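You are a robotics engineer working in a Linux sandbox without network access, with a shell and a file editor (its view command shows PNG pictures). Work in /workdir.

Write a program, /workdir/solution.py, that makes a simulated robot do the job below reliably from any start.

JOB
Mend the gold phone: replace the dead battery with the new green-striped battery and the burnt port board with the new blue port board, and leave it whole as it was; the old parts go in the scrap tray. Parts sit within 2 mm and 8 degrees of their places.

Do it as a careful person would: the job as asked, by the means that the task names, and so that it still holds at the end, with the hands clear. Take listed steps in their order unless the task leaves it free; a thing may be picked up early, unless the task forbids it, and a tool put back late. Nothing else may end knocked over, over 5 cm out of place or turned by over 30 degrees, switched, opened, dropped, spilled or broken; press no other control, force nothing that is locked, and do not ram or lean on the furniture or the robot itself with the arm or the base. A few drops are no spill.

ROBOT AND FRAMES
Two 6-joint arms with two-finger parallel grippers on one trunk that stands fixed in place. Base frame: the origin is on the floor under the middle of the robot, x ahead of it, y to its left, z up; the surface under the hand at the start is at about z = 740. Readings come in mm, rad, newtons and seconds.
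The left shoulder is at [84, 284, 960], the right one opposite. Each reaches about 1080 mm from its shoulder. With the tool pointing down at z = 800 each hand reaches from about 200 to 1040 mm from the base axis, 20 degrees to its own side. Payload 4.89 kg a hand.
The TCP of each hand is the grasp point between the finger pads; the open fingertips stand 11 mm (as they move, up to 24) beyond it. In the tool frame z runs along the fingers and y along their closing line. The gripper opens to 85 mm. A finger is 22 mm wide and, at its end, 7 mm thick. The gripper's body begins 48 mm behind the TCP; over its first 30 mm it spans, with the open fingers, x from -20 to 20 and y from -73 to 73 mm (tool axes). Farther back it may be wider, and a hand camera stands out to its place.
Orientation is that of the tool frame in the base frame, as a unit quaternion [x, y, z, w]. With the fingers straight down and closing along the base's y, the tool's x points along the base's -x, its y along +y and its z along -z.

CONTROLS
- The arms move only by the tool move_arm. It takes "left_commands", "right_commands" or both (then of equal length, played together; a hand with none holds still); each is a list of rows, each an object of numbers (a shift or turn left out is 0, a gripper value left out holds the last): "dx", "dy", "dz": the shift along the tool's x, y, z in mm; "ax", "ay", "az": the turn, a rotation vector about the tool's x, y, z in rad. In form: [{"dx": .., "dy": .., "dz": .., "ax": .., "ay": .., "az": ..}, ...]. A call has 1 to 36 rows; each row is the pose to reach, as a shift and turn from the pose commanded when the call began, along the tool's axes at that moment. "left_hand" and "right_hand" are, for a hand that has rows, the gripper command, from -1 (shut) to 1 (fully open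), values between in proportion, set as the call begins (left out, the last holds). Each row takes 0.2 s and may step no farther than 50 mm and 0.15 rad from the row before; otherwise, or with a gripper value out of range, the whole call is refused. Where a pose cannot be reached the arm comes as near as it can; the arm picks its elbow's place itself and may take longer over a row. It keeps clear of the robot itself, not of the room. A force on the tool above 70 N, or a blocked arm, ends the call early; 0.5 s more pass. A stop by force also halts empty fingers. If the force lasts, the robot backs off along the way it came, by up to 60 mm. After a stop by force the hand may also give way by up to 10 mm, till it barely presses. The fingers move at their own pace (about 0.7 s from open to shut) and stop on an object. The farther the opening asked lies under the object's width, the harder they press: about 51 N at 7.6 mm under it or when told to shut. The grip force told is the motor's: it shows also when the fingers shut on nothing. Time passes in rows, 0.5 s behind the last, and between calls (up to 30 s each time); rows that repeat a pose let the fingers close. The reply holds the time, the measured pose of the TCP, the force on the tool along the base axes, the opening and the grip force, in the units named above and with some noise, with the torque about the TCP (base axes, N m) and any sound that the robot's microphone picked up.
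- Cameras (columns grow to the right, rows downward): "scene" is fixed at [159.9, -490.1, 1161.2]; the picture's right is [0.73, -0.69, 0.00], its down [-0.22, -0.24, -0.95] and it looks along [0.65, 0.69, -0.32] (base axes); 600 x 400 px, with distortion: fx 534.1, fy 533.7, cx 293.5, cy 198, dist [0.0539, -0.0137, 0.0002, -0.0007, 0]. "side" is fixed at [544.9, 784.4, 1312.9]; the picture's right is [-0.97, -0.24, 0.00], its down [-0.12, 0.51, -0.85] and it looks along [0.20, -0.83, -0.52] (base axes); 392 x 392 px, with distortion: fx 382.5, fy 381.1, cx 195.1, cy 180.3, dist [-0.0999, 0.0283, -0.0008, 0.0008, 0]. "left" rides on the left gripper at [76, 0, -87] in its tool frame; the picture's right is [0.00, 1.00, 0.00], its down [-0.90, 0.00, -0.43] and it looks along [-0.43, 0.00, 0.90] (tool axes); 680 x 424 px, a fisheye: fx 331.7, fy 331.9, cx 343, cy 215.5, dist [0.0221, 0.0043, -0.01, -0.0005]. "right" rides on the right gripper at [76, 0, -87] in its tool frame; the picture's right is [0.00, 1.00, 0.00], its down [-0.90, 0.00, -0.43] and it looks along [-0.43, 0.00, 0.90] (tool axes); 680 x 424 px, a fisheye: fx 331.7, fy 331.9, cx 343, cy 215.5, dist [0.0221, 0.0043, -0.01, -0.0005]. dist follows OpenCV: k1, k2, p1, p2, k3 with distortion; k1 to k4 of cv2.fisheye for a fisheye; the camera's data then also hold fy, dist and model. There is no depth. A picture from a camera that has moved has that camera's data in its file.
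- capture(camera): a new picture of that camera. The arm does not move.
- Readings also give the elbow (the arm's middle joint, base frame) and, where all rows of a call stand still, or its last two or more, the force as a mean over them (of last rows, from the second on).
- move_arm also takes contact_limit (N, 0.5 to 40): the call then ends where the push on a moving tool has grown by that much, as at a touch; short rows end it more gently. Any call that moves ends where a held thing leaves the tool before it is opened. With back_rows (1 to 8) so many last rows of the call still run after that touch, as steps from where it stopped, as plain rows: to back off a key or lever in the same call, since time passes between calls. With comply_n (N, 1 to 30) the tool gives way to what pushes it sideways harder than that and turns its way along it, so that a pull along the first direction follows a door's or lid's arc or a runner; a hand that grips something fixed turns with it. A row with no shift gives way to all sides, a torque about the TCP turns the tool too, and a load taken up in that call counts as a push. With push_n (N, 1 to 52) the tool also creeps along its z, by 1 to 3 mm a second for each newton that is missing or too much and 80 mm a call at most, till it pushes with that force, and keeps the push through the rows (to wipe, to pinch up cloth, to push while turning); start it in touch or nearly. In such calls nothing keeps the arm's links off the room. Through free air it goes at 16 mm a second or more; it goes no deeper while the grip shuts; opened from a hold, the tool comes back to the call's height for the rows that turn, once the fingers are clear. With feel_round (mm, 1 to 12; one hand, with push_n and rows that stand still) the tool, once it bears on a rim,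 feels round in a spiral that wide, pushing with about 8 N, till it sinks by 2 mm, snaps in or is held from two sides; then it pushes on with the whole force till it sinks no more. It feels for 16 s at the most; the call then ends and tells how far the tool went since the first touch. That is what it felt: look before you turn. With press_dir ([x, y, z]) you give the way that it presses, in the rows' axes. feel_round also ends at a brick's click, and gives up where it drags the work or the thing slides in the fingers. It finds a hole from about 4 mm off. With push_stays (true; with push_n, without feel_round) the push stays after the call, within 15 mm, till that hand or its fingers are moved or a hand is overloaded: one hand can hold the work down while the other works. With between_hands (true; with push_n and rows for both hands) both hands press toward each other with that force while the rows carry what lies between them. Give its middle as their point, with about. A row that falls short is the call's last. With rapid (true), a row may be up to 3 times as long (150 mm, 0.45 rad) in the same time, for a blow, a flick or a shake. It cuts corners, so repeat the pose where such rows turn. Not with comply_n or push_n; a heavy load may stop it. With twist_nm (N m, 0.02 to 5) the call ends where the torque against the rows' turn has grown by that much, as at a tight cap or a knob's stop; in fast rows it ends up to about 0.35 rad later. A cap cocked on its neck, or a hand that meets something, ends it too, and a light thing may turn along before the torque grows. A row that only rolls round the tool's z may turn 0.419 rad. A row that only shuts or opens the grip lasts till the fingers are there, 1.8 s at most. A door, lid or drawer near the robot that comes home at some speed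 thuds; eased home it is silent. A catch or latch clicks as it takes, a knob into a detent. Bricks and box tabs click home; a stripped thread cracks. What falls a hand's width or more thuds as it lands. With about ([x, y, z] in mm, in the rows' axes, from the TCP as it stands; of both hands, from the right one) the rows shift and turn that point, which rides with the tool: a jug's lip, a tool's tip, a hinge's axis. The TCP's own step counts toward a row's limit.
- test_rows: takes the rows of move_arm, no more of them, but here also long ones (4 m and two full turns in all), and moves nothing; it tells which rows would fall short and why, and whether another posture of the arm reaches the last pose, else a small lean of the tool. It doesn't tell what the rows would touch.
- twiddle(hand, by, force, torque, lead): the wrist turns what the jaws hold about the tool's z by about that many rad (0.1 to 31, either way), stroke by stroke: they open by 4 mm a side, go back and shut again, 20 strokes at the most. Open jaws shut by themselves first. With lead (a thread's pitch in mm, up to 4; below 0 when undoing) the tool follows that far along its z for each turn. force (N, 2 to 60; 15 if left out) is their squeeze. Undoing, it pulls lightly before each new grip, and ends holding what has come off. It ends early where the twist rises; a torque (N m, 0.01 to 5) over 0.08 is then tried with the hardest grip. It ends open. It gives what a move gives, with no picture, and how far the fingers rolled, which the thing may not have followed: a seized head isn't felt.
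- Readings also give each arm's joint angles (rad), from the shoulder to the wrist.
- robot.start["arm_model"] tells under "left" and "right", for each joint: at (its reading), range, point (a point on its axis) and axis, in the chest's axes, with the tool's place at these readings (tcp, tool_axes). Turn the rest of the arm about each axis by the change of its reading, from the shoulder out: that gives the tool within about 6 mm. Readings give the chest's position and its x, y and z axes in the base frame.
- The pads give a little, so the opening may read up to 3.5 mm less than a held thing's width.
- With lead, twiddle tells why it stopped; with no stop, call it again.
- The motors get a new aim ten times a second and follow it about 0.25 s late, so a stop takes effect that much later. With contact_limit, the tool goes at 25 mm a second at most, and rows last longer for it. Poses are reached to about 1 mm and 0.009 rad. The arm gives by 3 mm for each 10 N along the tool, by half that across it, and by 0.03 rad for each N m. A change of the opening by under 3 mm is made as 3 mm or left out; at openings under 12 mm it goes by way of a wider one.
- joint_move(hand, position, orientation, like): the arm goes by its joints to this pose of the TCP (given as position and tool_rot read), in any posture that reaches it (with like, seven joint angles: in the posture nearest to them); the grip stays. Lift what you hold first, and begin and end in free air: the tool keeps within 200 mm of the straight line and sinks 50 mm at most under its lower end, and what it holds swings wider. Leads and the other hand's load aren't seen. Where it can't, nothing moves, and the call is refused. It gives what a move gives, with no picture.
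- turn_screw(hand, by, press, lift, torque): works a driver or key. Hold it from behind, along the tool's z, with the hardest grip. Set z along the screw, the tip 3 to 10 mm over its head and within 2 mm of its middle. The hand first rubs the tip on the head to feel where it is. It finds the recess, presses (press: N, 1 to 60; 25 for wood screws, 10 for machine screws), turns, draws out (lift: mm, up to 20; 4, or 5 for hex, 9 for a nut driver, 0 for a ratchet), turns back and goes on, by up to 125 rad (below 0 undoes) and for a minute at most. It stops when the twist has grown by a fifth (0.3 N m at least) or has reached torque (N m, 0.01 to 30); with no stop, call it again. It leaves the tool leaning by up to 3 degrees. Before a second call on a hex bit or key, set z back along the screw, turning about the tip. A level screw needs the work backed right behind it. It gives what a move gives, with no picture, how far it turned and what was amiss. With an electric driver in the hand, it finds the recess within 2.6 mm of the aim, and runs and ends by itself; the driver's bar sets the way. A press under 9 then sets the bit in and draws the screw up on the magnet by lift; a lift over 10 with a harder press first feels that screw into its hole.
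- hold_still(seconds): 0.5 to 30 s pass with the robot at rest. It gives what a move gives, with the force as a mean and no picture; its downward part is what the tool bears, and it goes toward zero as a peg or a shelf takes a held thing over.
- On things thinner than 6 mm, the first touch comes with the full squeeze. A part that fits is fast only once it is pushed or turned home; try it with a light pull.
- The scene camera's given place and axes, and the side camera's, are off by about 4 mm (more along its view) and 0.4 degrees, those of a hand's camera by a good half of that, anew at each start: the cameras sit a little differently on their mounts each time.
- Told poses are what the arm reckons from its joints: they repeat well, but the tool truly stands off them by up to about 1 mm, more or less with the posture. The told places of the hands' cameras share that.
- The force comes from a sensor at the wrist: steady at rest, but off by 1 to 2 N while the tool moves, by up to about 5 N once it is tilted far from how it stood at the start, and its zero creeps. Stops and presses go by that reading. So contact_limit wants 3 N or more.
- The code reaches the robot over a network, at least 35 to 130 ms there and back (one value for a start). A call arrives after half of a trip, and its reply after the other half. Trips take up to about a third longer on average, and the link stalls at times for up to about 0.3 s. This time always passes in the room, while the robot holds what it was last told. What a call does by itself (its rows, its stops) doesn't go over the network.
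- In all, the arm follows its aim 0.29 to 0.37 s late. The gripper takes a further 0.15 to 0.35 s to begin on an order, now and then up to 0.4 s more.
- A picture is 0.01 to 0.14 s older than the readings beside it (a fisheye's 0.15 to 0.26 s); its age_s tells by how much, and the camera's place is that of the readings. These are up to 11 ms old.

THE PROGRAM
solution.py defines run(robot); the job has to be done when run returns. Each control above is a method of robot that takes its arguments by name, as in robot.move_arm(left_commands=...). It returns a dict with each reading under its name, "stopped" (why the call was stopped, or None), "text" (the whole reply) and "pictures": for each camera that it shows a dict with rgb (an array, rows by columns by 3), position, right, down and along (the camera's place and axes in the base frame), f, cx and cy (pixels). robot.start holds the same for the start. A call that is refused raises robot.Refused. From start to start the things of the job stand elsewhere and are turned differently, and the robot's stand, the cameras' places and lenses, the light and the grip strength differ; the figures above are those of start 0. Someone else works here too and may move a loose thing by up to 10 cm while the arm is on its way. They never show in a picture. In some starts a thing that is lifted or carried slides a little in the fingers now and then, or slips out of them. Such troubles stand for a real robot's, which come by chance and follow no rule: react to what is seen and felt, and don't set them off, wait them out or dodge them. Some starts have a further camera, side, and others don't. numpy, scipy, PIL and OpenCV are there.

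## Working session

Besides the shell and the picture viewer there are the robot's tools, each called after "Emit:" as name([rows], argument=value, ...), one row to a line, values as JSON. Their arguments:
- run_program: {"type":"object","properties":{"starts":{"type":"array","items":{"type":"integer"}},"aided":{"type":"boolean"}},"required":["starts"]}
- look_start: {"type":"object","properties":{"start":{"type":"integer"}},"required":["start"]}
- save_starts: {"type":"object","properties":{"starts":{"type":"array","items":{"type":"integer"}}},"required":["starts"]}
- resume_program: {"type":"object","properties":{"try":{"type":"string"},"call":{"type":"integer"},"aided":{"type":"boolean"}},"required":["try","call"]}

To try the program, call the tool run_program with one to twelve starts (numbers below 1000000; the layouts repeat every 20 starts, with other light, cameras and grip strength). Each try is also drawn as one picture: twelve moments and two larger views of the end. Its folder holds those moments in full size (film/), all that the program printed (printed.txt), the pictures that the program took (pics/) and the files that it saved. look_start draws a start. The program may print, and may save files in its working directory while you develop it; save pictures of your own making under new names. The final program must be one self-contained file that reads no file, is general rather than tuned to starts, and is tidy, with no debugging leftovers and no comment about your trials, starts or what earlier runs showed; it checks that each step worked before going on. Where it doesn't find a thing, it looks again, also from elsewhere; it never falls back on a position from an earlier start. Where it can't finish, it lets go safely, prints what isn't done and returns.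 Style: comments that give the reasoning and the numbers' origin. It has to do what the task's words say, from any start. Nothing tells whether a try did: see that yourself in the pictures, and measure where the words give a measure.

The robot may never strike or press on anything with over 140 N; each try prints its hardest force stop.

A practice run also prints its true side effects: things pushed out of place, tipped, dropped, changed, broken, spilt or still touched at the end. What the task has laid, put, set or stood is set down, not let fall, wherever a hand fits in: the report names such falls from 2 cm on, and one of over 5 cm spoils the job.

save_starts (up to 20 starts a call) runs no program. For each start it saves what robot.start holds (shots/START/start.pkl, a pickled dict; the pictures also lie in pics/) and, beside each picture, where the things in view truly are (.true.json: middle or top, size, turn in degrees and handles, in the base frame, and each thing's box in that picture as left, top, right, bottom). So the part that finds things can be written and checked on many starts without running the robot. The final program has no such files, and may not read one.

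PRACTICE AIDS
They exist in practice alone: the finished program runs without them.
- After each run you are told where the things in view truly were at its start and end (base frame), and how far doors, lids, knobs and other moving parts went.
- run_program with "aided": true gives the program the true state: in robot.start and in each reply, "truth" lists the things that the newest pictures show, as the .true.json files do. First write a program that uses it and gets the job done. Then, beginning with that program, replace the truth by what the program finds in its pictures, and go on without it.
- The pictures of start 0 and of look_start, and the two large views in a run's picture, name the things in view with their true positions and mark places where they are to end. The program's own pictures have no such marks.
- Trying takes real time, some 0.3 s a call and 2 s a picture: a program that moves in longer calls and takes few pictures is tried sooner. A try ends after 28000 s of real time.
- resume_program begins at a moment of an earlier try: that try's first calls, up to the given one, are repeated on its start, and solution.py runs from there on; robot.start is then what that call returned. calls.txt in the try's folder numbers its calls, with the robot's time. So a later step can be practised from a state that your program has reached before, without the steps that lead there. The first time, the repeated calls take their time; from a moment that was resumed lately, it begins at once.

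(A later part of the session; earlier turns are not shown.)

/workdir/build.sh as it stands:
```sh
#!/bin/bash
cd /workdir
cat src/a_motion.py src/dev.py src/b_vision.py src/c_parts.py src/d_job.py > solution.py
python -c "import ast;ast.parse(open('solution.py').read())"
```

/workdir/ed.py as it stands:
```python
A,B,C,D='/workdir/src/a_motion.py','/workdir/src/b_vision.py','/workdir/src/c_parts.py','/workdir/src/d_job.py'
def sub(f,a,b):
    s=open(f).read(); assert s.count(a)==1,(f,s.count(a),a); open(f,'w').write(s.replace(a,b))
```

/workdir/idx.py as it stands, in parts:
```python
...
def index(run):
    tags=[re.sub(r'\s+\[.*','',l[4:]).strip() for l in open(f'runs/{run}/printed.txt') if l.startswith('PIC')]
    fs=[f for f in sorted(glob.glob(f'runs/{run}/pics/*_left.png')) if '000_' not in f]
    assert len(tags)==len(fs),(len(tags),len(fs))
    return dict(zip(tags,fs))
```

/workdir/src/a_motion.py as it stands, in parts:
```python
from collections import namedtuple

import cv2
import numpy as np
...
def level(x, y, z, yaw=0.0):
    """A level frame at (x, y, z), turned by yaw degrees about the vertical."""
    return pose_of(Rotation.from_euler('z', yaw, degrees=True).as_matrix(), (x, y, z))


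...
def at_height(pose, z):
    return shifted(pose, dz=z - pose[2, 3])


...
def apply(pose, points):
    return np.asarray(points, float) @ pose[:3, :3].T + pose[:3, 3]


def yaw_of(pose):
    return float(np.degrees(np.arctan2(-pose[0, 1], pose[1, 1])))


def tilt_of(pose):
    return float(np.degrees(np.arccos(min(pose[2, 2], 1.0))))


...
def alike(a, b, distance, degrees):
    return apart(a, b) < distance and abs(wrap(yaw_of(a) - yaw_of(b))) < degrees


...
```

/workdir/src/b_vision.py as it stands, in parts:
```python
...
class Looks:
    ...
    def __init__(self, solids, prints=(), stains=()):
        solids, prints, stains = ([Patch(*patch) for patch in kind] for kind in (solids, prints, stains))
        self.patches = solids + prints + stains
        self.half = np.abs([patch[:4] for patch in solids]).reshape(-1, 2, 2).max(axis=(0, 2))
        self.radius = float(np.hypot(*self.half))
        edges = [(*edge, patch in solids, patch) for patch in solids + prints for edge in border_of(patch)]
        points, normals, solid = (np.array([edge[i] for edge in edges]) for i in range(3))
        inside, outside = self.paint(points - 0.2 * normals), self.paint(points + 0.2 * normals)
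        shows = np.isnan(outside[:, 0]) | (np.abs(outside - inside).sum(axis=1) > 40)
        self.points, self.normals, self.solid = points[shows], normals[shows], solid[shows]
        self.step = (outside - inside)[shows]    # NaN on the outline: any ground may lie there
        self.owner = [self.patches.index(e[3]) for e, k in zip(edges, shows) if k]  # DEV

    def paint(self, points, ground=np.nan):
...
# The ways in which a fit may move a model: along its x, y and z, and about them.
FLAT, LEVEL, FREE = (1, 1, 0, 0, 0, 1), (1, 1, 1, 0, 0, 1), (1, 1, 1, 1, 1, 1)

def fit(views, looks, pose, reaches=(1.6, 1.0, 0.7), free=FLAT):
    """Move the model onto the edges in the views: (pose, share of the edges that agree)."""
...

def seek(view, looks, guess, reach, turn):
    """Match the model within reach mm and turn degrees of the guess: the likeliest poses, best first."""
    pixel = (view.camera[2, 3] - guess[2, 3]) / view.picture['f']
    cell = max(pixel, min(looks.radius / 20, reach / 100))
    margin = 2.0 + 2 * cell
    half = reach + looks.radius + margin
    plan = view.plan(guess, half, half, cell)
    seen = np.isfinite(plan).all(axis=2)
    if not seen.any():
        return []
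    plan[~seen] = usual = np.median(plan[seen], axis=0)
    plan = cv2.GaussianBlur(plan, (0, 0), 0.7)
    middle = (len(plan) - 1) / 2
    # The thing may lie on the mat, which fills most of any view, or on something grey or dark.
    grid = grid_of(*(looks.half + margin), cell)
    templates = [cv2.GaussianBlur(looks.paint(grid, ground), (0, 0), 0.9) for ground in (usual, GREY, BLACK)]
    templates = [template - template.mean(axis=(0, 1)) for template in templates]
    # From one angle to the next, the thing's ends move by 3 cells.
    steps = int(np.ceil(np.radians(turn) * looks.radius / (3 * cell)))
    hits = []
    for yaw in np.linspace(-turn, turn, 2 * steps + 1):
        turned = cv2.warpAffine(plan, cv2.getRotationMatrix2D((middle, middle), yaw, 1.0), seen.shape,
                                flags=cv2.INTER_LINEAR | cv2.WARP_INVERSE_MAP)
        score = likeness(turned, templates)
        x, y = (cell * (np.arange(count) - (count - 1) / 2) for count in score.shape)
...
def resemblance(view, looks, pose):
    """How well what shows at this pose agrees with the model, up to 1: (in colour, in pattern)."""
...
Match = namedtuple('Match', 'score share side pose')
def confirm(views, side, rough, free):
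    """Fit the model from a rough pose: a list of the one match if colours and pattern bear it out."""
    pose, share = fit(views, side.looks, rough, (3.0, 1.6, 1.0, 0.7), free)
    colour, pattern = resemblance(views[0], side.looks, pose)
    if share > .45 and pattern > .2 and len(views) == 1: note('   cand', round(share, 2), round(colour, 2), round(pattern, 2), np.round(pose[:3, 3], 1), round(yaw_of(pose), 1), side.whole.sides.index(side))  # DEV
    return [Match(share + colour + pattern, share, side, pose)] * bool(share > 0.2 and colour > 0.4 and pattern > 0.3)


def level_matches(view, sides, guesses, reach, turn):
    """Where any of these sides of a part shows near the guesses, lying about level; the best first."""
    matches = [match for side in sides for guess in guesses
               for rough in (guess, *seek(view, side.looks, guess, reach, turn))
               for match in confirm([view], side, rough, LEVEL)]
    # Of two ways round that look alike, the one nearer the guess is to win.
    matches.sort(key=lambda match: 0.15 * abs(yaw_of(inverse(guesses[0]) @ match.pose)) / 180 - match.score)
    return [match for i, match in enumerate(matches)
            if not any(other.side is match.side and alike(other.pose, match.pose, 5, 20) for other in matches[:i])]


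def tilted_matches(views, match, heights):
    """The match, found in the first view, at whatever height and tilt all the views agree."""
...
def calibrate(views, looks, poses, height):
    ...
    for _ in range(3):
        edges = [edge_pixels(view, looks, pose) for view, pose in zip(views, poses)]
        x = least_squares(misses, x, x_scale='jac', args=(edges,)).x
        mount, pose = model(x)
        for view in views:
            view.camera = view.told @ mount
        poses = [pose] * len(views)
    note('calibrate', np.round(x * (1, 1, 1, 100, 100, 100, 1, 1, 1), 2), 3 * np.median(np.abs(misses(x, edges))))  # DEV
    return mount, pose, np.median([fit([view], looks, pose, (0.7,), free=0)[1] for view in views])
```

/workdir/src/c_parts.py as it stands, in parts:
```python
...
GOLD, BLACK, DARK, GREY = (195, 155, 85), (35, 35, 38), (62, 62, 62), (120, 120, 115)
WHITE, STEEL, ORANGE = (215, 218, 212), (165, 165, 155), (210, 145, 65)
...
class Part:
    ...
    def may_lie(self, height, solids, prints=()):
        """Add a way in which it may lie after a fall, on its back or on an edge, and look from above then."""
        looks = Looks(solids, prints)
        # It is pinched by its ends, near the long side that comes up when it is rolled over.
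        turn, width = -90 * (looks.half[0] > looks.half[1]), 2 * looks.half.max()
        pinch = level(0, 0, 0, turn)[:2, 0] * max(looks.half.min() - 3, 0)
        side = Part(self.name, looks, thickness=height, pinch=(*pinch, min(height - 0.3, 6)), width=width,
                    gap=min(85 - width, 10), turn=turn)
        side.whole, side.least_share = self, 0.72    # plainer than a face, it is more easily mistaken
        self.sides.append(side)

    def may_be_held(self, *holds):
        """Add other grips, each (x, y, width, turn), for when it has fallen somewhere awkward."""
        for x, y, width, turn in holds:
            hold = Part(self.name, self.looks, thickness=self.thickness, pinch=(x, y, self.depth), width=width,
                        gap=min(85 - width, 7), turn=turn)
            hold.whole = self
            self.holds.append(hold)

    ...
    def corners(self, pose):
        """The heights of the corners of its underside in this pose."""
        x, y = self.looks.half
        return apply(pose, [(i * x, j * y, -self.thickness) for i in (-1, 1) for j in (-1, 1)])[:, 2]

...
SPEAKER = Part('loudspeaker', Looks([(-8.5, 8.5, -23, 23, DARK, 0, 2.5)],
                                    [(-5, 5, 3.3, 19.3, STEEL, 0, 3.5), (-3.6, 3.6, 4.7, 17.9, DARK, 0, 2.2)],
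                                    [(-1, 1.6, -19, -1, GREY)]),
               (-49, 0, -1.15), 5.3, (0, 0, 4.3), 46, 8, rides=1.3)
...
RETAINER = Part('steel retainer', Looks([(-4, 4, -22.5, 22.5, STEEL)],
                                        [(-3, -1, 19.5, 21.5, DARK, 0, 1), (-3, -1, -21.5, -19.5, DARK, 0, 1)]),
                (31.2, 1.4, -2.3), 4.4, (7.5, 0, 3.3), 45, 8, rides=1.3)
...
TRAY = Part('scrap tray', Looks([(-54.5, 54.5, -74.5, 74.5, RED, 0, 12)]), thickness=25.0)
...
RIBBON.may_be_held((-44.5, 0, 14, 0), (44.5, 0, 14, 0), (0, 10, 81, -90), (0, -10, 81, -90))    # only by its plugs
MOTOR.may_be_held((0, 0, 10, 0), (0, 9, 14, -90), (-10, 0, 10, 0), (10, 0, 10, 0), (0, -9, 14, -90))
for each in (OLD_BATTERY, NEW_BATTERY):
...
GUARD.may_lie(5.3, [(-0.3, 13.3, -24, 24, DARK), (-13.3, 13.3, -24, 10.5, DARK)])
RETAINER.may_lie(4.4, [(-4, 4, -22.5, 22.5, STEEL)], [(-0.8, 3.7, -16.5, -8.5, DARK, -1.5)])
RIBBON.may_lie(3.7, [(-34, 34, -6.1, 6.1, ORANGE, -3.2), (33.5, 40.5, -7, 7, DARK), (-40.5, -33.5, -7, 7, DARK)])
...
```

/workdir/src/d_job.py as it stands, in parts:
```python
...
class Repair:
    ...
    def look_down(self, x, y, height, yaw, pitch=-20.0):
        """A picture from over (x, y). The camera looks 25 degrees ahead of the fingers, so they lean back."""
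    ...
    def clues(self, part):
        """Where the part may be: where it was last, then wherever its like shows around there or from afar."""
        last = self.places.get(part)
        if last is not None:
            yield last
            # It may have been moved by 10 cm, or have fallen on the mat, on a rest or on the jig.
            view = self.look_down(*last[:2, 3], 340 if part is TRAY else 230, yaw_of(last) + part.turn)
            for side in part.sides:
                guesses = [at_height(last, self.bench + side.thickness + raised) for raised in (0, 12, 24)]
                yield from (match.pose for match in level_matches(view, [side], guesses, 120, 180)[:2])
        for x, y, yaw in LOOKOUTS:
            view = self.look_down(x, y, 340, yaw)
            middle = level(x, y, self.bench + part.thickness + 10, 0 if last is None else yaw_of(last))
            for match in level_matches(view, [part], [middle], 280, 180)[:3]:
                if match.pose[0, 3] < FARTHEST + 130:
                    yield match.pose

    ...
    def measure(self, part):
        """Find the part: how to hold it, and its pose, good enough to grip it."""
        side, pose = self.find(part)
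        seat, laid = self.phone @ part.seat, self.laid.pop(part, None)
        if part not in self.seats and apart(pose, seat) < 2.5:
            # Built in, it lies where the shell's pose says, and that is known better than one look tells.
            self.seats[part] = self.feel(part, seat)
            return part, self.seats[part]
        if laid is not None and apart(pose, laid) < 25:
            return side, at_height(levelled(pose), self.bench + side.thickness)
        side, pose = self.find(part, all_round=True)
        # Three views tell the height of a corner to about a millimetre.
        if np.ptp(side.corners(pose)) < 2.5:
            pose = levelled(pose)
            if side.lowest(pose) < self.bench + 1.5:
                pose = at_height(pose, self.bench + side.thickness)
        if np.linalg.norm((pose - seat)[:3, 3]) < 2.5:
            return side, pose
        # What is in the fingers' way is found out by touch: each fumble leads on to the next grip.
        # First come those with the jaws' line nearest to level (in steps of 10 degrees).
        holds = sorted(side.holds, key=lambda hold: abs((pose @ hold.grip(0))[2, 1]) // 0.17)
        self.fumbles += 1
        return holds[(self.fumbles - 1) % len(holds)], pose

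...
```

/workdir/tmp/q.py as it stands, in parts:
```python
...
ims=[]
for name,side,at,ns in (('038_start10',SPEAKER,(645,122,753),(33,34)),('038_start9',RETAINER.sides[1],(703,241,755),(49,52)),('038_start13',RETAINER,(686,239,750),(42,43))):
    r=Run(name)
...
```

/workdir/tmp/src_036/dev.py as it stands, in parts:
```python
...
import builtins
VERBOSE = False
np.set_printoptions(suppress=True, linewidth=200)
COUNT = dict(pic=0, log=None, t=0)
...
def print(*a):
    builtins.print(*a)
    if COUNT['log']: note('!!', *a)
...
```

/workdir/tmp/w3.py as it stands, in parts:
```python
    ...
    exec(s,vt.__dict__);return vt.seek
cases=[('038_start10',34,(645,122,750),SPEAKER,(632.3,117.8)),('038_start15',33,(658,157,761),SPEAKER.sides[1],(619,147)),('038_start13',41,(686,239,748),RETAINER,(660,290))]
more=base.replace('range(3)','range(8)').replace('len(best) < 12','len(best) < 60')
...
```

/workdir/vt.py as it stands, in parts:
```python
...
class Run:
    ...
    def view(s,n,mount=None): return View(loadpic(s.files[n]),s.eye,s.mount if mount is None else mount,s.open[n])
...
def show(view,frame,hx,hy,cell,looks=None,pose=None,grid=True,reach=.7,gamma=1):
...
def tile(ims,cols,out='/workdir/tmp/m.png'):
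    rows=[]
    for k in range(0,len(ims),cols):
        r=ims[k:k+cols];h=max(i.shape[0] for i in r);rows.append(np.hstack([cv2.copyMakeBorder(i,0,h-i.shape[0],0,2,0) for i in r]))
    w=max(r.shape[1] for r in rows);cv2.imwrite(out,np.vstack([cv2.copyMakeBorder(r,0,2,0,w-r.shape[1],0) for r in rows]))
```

View /workdir/tmp/m.png

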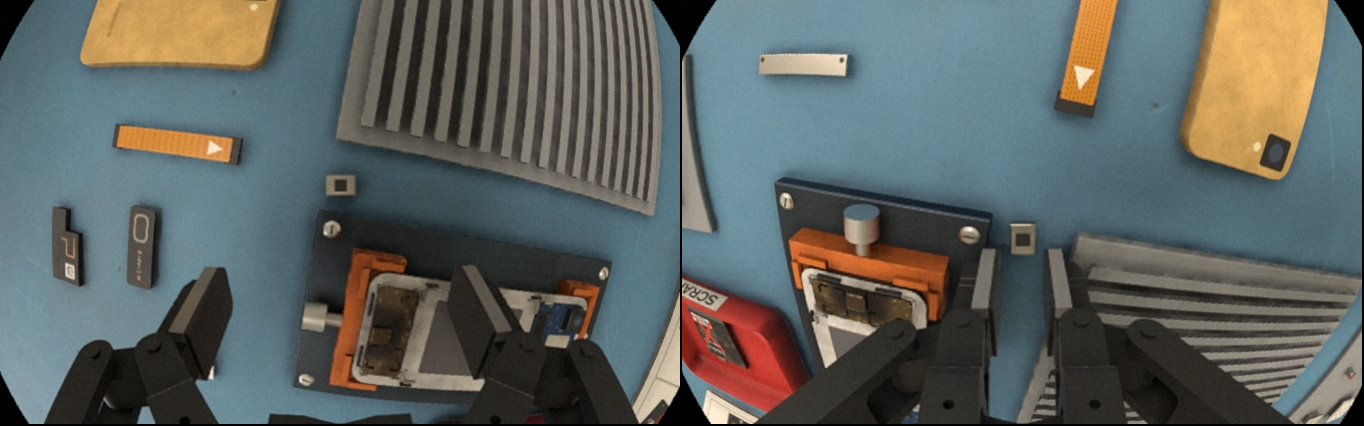

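```bash
cd /workdir && cp -r src tmp/src_038 && cat > tmp/e1.py <<'E'
from ed import *
sub(B,'''def seek(view, looks, guess, reach, turn):
    """Match the model within reach mm and turn degrees of the guess: the likeliest poses, best first."""
    pixel = (view.camera[2, 3] - guess[2, 3]) / view.picture['f']
    cell = max(pixel, min(looks.radius / 20, reach / 100))
    margin = 2.0 + 2 * cell
    half = reach + looks.radius + margin
''','''def seek(view, looks, guess, reach, turn, outline):
    """Match the model within reach mm and turn degrees of the guess: the likeliest poses, best first.

    Without its outline, only its markings are matched; those tell it on cluttered ground.
    """
    pixel = (view.camera[2, 3] - guess[2, 3]) / view.picture['f']
    cell = max(pixel, min(looks.radius / 20, reach / 100))
    margin = 2.0 + 2 * cell if outline else -1.5
    half = reach + looks.radius + margin
''')
sub(B,'''    templates = [cv2.GaussianBlur(looks.paint(grid, ground), (0, 0), 0.9) for ground in (usual, GREY, BLACK)]
''','''    grounds = (usual, GREY, BLACK) if outline else (looks.patches[0].colour,)
    templates = [cv2.GaussianBlur(looks.paint(grid, ground), (0, 0), 0.9) for ground in grounds]
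''')
sub(B,'''        self.radius = float(np.hypot(*self.half))
''','''        self.radius = float(np.hypot(*self.half))
        self.marked = bool(prints or stains)
''')
sub(B,'''    matches = [match for side in sides for guess in guesses
               for rough in (guess, *seek(view, side.looks, guess, reach, turn))
               for match in confirm([view], side, rough, LEVEL)]
''','''    matches = []
    for side, guess in product(sides, guesses):
        roughs = [guess, *seek(view, side.looks, guess, reach, turn, outline=True)]
        if side.looks.marked:
            roughs += seek(view, side.looks, guess, reach, turn, outline=False)[:4]
        matches += [match for rough in roughs for match in confirm([view], side, rough, LEVEL)]
''')
sub(A,'from collections import namedtuple\n','from collections import namedtuple\nfrom itertools import product\n')
sub(B,'''    """Fit the model from a rough pose: a list of the one match if colours and pattern bear it out."""
    pose, share = fit(views, side.looks, rough, (3.0, 1.6, 1.0, 0.7), free)
    colour, pattern = resemblance(views[0], side.looks, pose)
''','''    """Fit the model from a rough pose: a list of the one match if colours, pattern and ends bear it out."""
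    looks = side.looks
    pose, share = fit(views, looks, rough, (3.0, 1.6, 1.0, 0.7), free)
    colour, pattern = resemblance(views[0], looks, pose)
''')
sub(B,'''    return [Match(share + colour + pattern, share, side, pose)] * bool(share > 0.2 and colour > 0.4 and pattern > 0.3)
''','''    if share < 0.2 or colour < 0.4 or pattern < 0.3:
        return []
    # Slid by a quarter of its length, a part keeps under 3/4 of its edges; a rib or a rim keeps them all.
    slide = np.eye(3)[np.argmax(looks.half)] * looks.half.max() / 2
    slid = max(fit(views, looks, pose @ level(*way), (0.7,), FIXED)[1] for way in (slide, -slide))
    ENDS.append((side, share, slid))  # DEV
    if slid > 0.85 * share:
        return []
    # Where the views leave the tilt open, the lesser is to win.
    return [Match(share + colour + pattern - 0.003 * tilt_of(pose), share, side, pose)]
''')
sub(B,'''FLAT, LEVEL, FREE = (1, 1, 0, 0, 0, 1), (1, 1, 1, 0, 0, 1), (1, 1, 1, 1, 1, 1)''','''FIXED, FLAT, LEVEL, FREE = (0,) * 6, (1, 1, 0, 0, 0, 1), (1, 1, 1, 0, 0, 1), (1,) * 6''')
sub(B,'(0.7,), free=0)[1] for view in views])','(0.7,), FIXED)[1] for view in views])')
sub('/workdir/src/dev.py','VERBOSE = False','VERBOSE = False\nENDS = []')
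sub(C,'''RETAINER.may_lie(4.4, [(-4, 4, -22.5, 22.5, STEEL)], [(-0.8, 3.7, -16.5, -8.5, DARK, -1.5)])''',
'''RETAINER.may_lie(4.4, [(-4, 4, -22.5, 22.5, STEEL, -3.6)], [(-0.8, 3.7, -16.5, -8.5, DARK, -1.5)])''')
sub(C,'MOTOR.may_be_held((0, 0, 10, 0), (0, 9, 14, -90), (-10, 0, 10, 0), (10, 0, 10, 0), (0, -9, 14, -90))',
'MOTOR.may_be_held((0, 0, 10, 0), (0, 3.5, 14, -90), (-10, 0, 10, 0), (10, 0, 10, 0), (0, 9, 14, -90), (0, -9, 14, -90))')
E
PYTHONPATH=.:$PYTHONPATH python tmp/e1.py
cat > tmp/w.py <<'E'
from vt import *
r=Run('038_start12')
ims=[]
for n in (173,175,176,177):
    v=r.view(n);ims.append(show(v,level(616.3,255.7,743.8,31),10,28,.1,gamma=.8))
tile(ims,2)
E
PYTHONPATH=.:$PYTHONPATH python tmp/w.py
```

```text
(no output)
```

View /workdir/tmp/m.png

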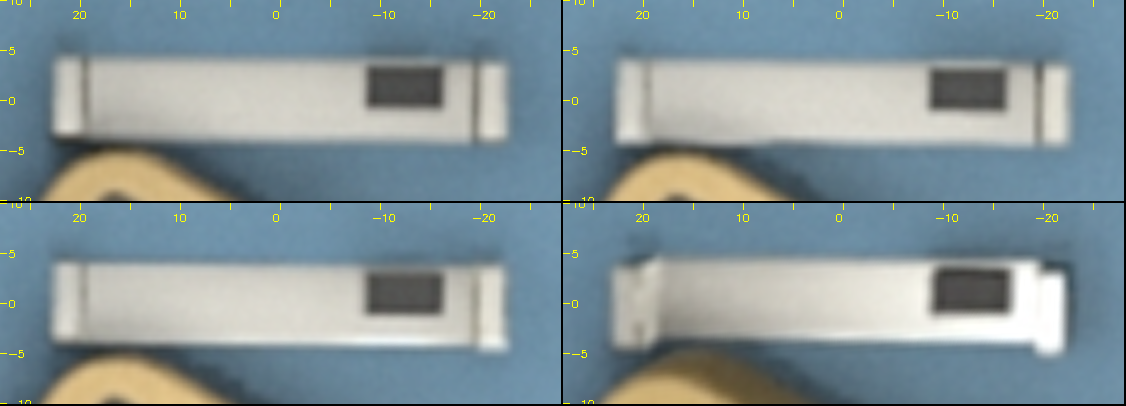

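```bash
cd /workdir && cat > tmp/e2.py <<'E'
from ed import *
sub(C,'''RETAINER.may_lie(4.4, [(-4, 4, -22.5, 22.5, STEEL, -3.6)], [(-0.8, 3.7, -16.5, -8.5, DARK, -1.5)])''',
'''RETAINER.may_lie(4.4, [(-4, 4, -20, 20, STEEL, -3.6), (-4, 4, 19.5, 22.5, STEEL), (-4, 4, -22.5, -19.5, STEEL)],
                 [(-0.8, 3.7, -16.5, -8.5, DARK, -1.5)])''')
sub(C,'''        self.sides.append(side)
''','''        self.sides.append(side)
        if height == self.thickness:    # on its back, the face's other grips serve in mirror image
            side.may_be_held(*((-hold.pinch[0], hold.pinch[1], hold.width, hold.turn) for hold in self.holds))
''')
sub(C,'''            hold.whole = self
''','''            hold.whole = self.whole
''')
sub(D,'''            view = self.look_down(*last[:2, 3], 340 if part is TRAY else 230, yaw_of(last) + part.turn)
            for side in part.sides:
                guesses = [at_height(last, self.bench + side.thickness + raised) for raised in (0, 12, 24)]
                yield from (match.pose for match in level_matches(view, [side], guesses, 120, 180)[:2])
''','''            # The second view, from 80 mm toward the fingers' side, shows what they hid in the first.
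            stand = last @ level(0, 0, 0, part.turn)
            for x, y, _ in apply(stand, [(0, 0, 0), (80, 0, 0)]):
                view = self.look_down(x, y, 340 if part is TRAY else 230, yaw_of(stand))
                for side in part.sides:
                    guesses = [at_height(last, self.bench + side.thickness + raised) for raised in (0, 12, 24)]
                    yield from (match.pose for match in level_matches(view, [side], guesses, 120, 180)[:2])
''')
sub(D,'''        # Three views tell the height of a corner to about a millimetre.
        if np.ptp(side.corners(pose)) < 2.5:''','''        # Three views tell the height of a corner to about a millimetre, and a tilt to 3 degrees.
        if np.ptp(side.corners(pose)) < 2.5 or tilt_of(pose) < 5:''')
E
PYTHONPATH=.:$PYTHONPATH python tmp/e2.py
cat > tmp/w4.py <<'E'
# nominal finds of run 036 + chaos false positives under the ends test
from vt import *
import vt,sys
from multiprocessing import Pool
vt.note=lambda *a:None
def one(name):
    r=Run(name);out=[];n=0;want=None
    fits=[(n,t.strip(),p,pose) for n,t,p,pose,a in r.fits() if t.strip() in('placed',)]
    for n,t,p,pose in fits:
        ENDS.clear();v=r.view(n);m=level_matches(v,p.sides,[pose],10,20)
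        e=[(sh,sl) for s,sh,sl in ENDS if s is p]
        b=max(e) if e else (0,0)
        out.append((p.name,bool(m) and m[0].side is p and alike(m[0].pose,pose,1.5,4) and m[0].share>=.55,b[0],b[1]/max(b[0],1e-9)))
    return out
if __name__=='__main__':
    names=[os.path.basename(d) for d in sorted(glob.glob('runs/036_start*'))]
    res=sum(Pool(4).map(one,names),[])
    for k in sorted({x[0] for x in res}):
        a=[x for x in res if x[0]==k];print(k,sum(x[1] for x in a),len(a),'share',np.round([min(x[2] for x in a),np.median([x[2] for x in a])],2),'ratio max',round(max(x[3] for x in a),2))
E
time PYTHONPATH=.:$PYTHONPATH python tmp/w4.py; nproc
```

```text
blue port board 10 10 share [0.82 0.88] ratio max 0.5
board guard 10 10 share [0.88 0.92] ratio max 0.41
buzzer motor 10 10 share [1. 1.] ratio max 0.57
gold back shell 10 10 share [0.91 0.94] ratio max 0.37
green-striped battery 10 10 share [0.78 0.82] ratio max 0.49
loudspeaker 10 10 share [0.72 0.91] ratio max 0.38
ribbon bridge 10 10 share [0.83 0.86] ratio max 0.48
steel retainer 10 10 share [0.85 0.95] ratio max 0.59
2
real	0m42.866s
user	1m23.057s
sys	0m0.378s
```

```bash
cd /workdir && cat > tmp/w5.py <<'E'
from vt import *
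import vt
vt.note=lambda *a:None
def closely(r,n,part,guess,allr):
    views=[r.view(n)];ENDS.clear()
    ms=level_matches(views[0],part.sides,[guess],10,20)
    print(r.name,n,'single',[(part.sides.index(m.side),round(m.share,2),np.round(m.pose[:3,3]).tolist()) for m in ms[:3]],'ends',sorted({(part.sides.index(s),round(a,2),round(b/a,2)) for s,a,b in ENDS},key=lambda x:-x[1])[:4])
    if allr and ms:
        views+=[r.view(n+1),r.view(n+2)]
        ms=[f for m in ms[:3] for f in tilted_matches(views,m,740+m.side.thickness+np.arange(0,36,5))];ms.sort(key=lambda m:-m.score)
        print('    ',[(part.sides.index(m.side),round(m.share,2),np.round(m.pose[:3,3],1).tolist(),round(tilt_of(m.pose),1)) for m in ms[:3]])
def wide(r,n,part,last):
    v=r.view(n)
    for side in part.sides:
        g=[at_height(last,740+side.thickness+x) for x in (0,12,24)]
        print(r.name,n,'wide',part.sides.index(side),[(round(m.score,2),round(m.share,2),np.round(m.pose[:3,3]).tolist(),round(yaw_of(m.pose))) for m in level_matches(v,[side],g,120,180)[:2]])
r=Run('038_start13');closely(r,41,RETAINER,level(646,300,755),1);closely(r,44,RETAINER,level(646.2,295.6,745.6),1);wide(r,41,RETAINER,level(646,300,755))
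r=Run('038_start9');closely(r,55,RETAINER,level(648.5,437.2,746.6),1);wide(r,51,RETAINER,level(610,333,755))
r=Run('038_start12');closely(r,175,RETAINER,level(616.3,255.7,743.8,31),1)
r=Run('038_start10');wide(r,34,SPEAKER,level(590,117,755))
r=Run('038_start15');wide(r,33,SPEAKER,level(577,147,755))
E
time PYTHONPATH=.:$PYTHONPATH python tmp/w5.py 2>&1 | sed 's/np.float64//g'
```

```text
038_start13 41 single [(2, (0.27), [654.0, 301.0, 772.0]), (2, (0.21), [656.0, 302.0, 765.0]), (2, (0.2), [645.0, 294.0, 749.0])] ends [(2, (0.82), (0.98)), (2, (0.54), (1.01)), (2, (0.27), (0.69)), (2, (0.21), (0.62))]
     []
038_start13 44 single [] ends [(2, (0.49), (0.96))]
038_start13 41 wide 0 [((2.61), (1.0), [681.0, 252.0, 757.0], -4)]
038_start13 41 wide 1 [((2.12), (0.69), [686.0, 264.0, 748.0], 177), ((1.57), (0.21), [656.0, 222.0, 768.0], -42)]
038_start13 41 wide 2 [((1.95), (0.45), [674.0, 186.0, 751.0], -95), ((1.73), (0.24), [756.0, 321.0, 761.0], -16)]
038_start9 55 single [(2, (0.2), [658.0, 437.0, 755.0]), (2, (0.57), [649.0, 435.0, 735.0]), (0, (0.25), [656.0, 440.0, 749.0])] ends [(2, (0.57), (0.85)), (2, (0.51), (1.13)), (2, (0.42), (1.4)), (0, (0.25), (0.5))]
     [(2, (0.43), [660.1, 437.3, 749.3], 30.1)]
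038_start9 51 wide 0 [((1.56), (0.38), [652.0, 434.0, 757.0], -9), ((1.4), (0.24), [654.0, 441.0, 744.0], -7)]
038_start9 51 wide 1 [((2.36), (0.56), [680.0, 262.0, 747.0], -131), ((2.35), (0.57), [676.0, 266.0, 760.0], -131)]
038_start9 51 wide 2 [((1.77), (0.33), [671.0, 238.0, 759.0], -92), ((1.73), (0.29), [668.0, 244.0, 772.0], -92)]
038_start12 175 single [(1, (0.92), [616.0, 256.0, 744.0]), (2, (0.55), [617.0, 257.0, 743.0])] ends [(1, (0.92), (0.57)), (2, (0.55), (0.68)), (2, (0.36), (0.68)), (2, (0.27), (0.48))]
     [(1, (0.87), [616.2, 255.6, 745.4], 1.5), (1, (0.87), [616.2, 255.6, 745.4], 1.5), (1, (0.87), [616.2, 255.6, 745.4], 1.5)]
038_start10 34 wide 0 [((2.55), (0.79), [647.0, 123.0, 753.0], -70)]
038_start10 34 wide 1 [((2.0), (0.77), [693.0, 56.0, 757.0], -81), ((2.0), (0.77), [693.0, 56.0, 757.0], 99)]
038_start15 33 wide 0 []
038_start15 33 wide 1 [((1.74), (0.28), [651.0, 158.0, 777.0], 17), ((1.75), (0.53), [613.0, 33.0, 745.0], 32)]
real	0m44.086s
user	0m46.485s
sys	0m0.210s
```

```bash
cd /workdir && ./build.sh && grep -c chaos solution.py; wc -l solution.py
```

```text
0
1167 solution.py
```

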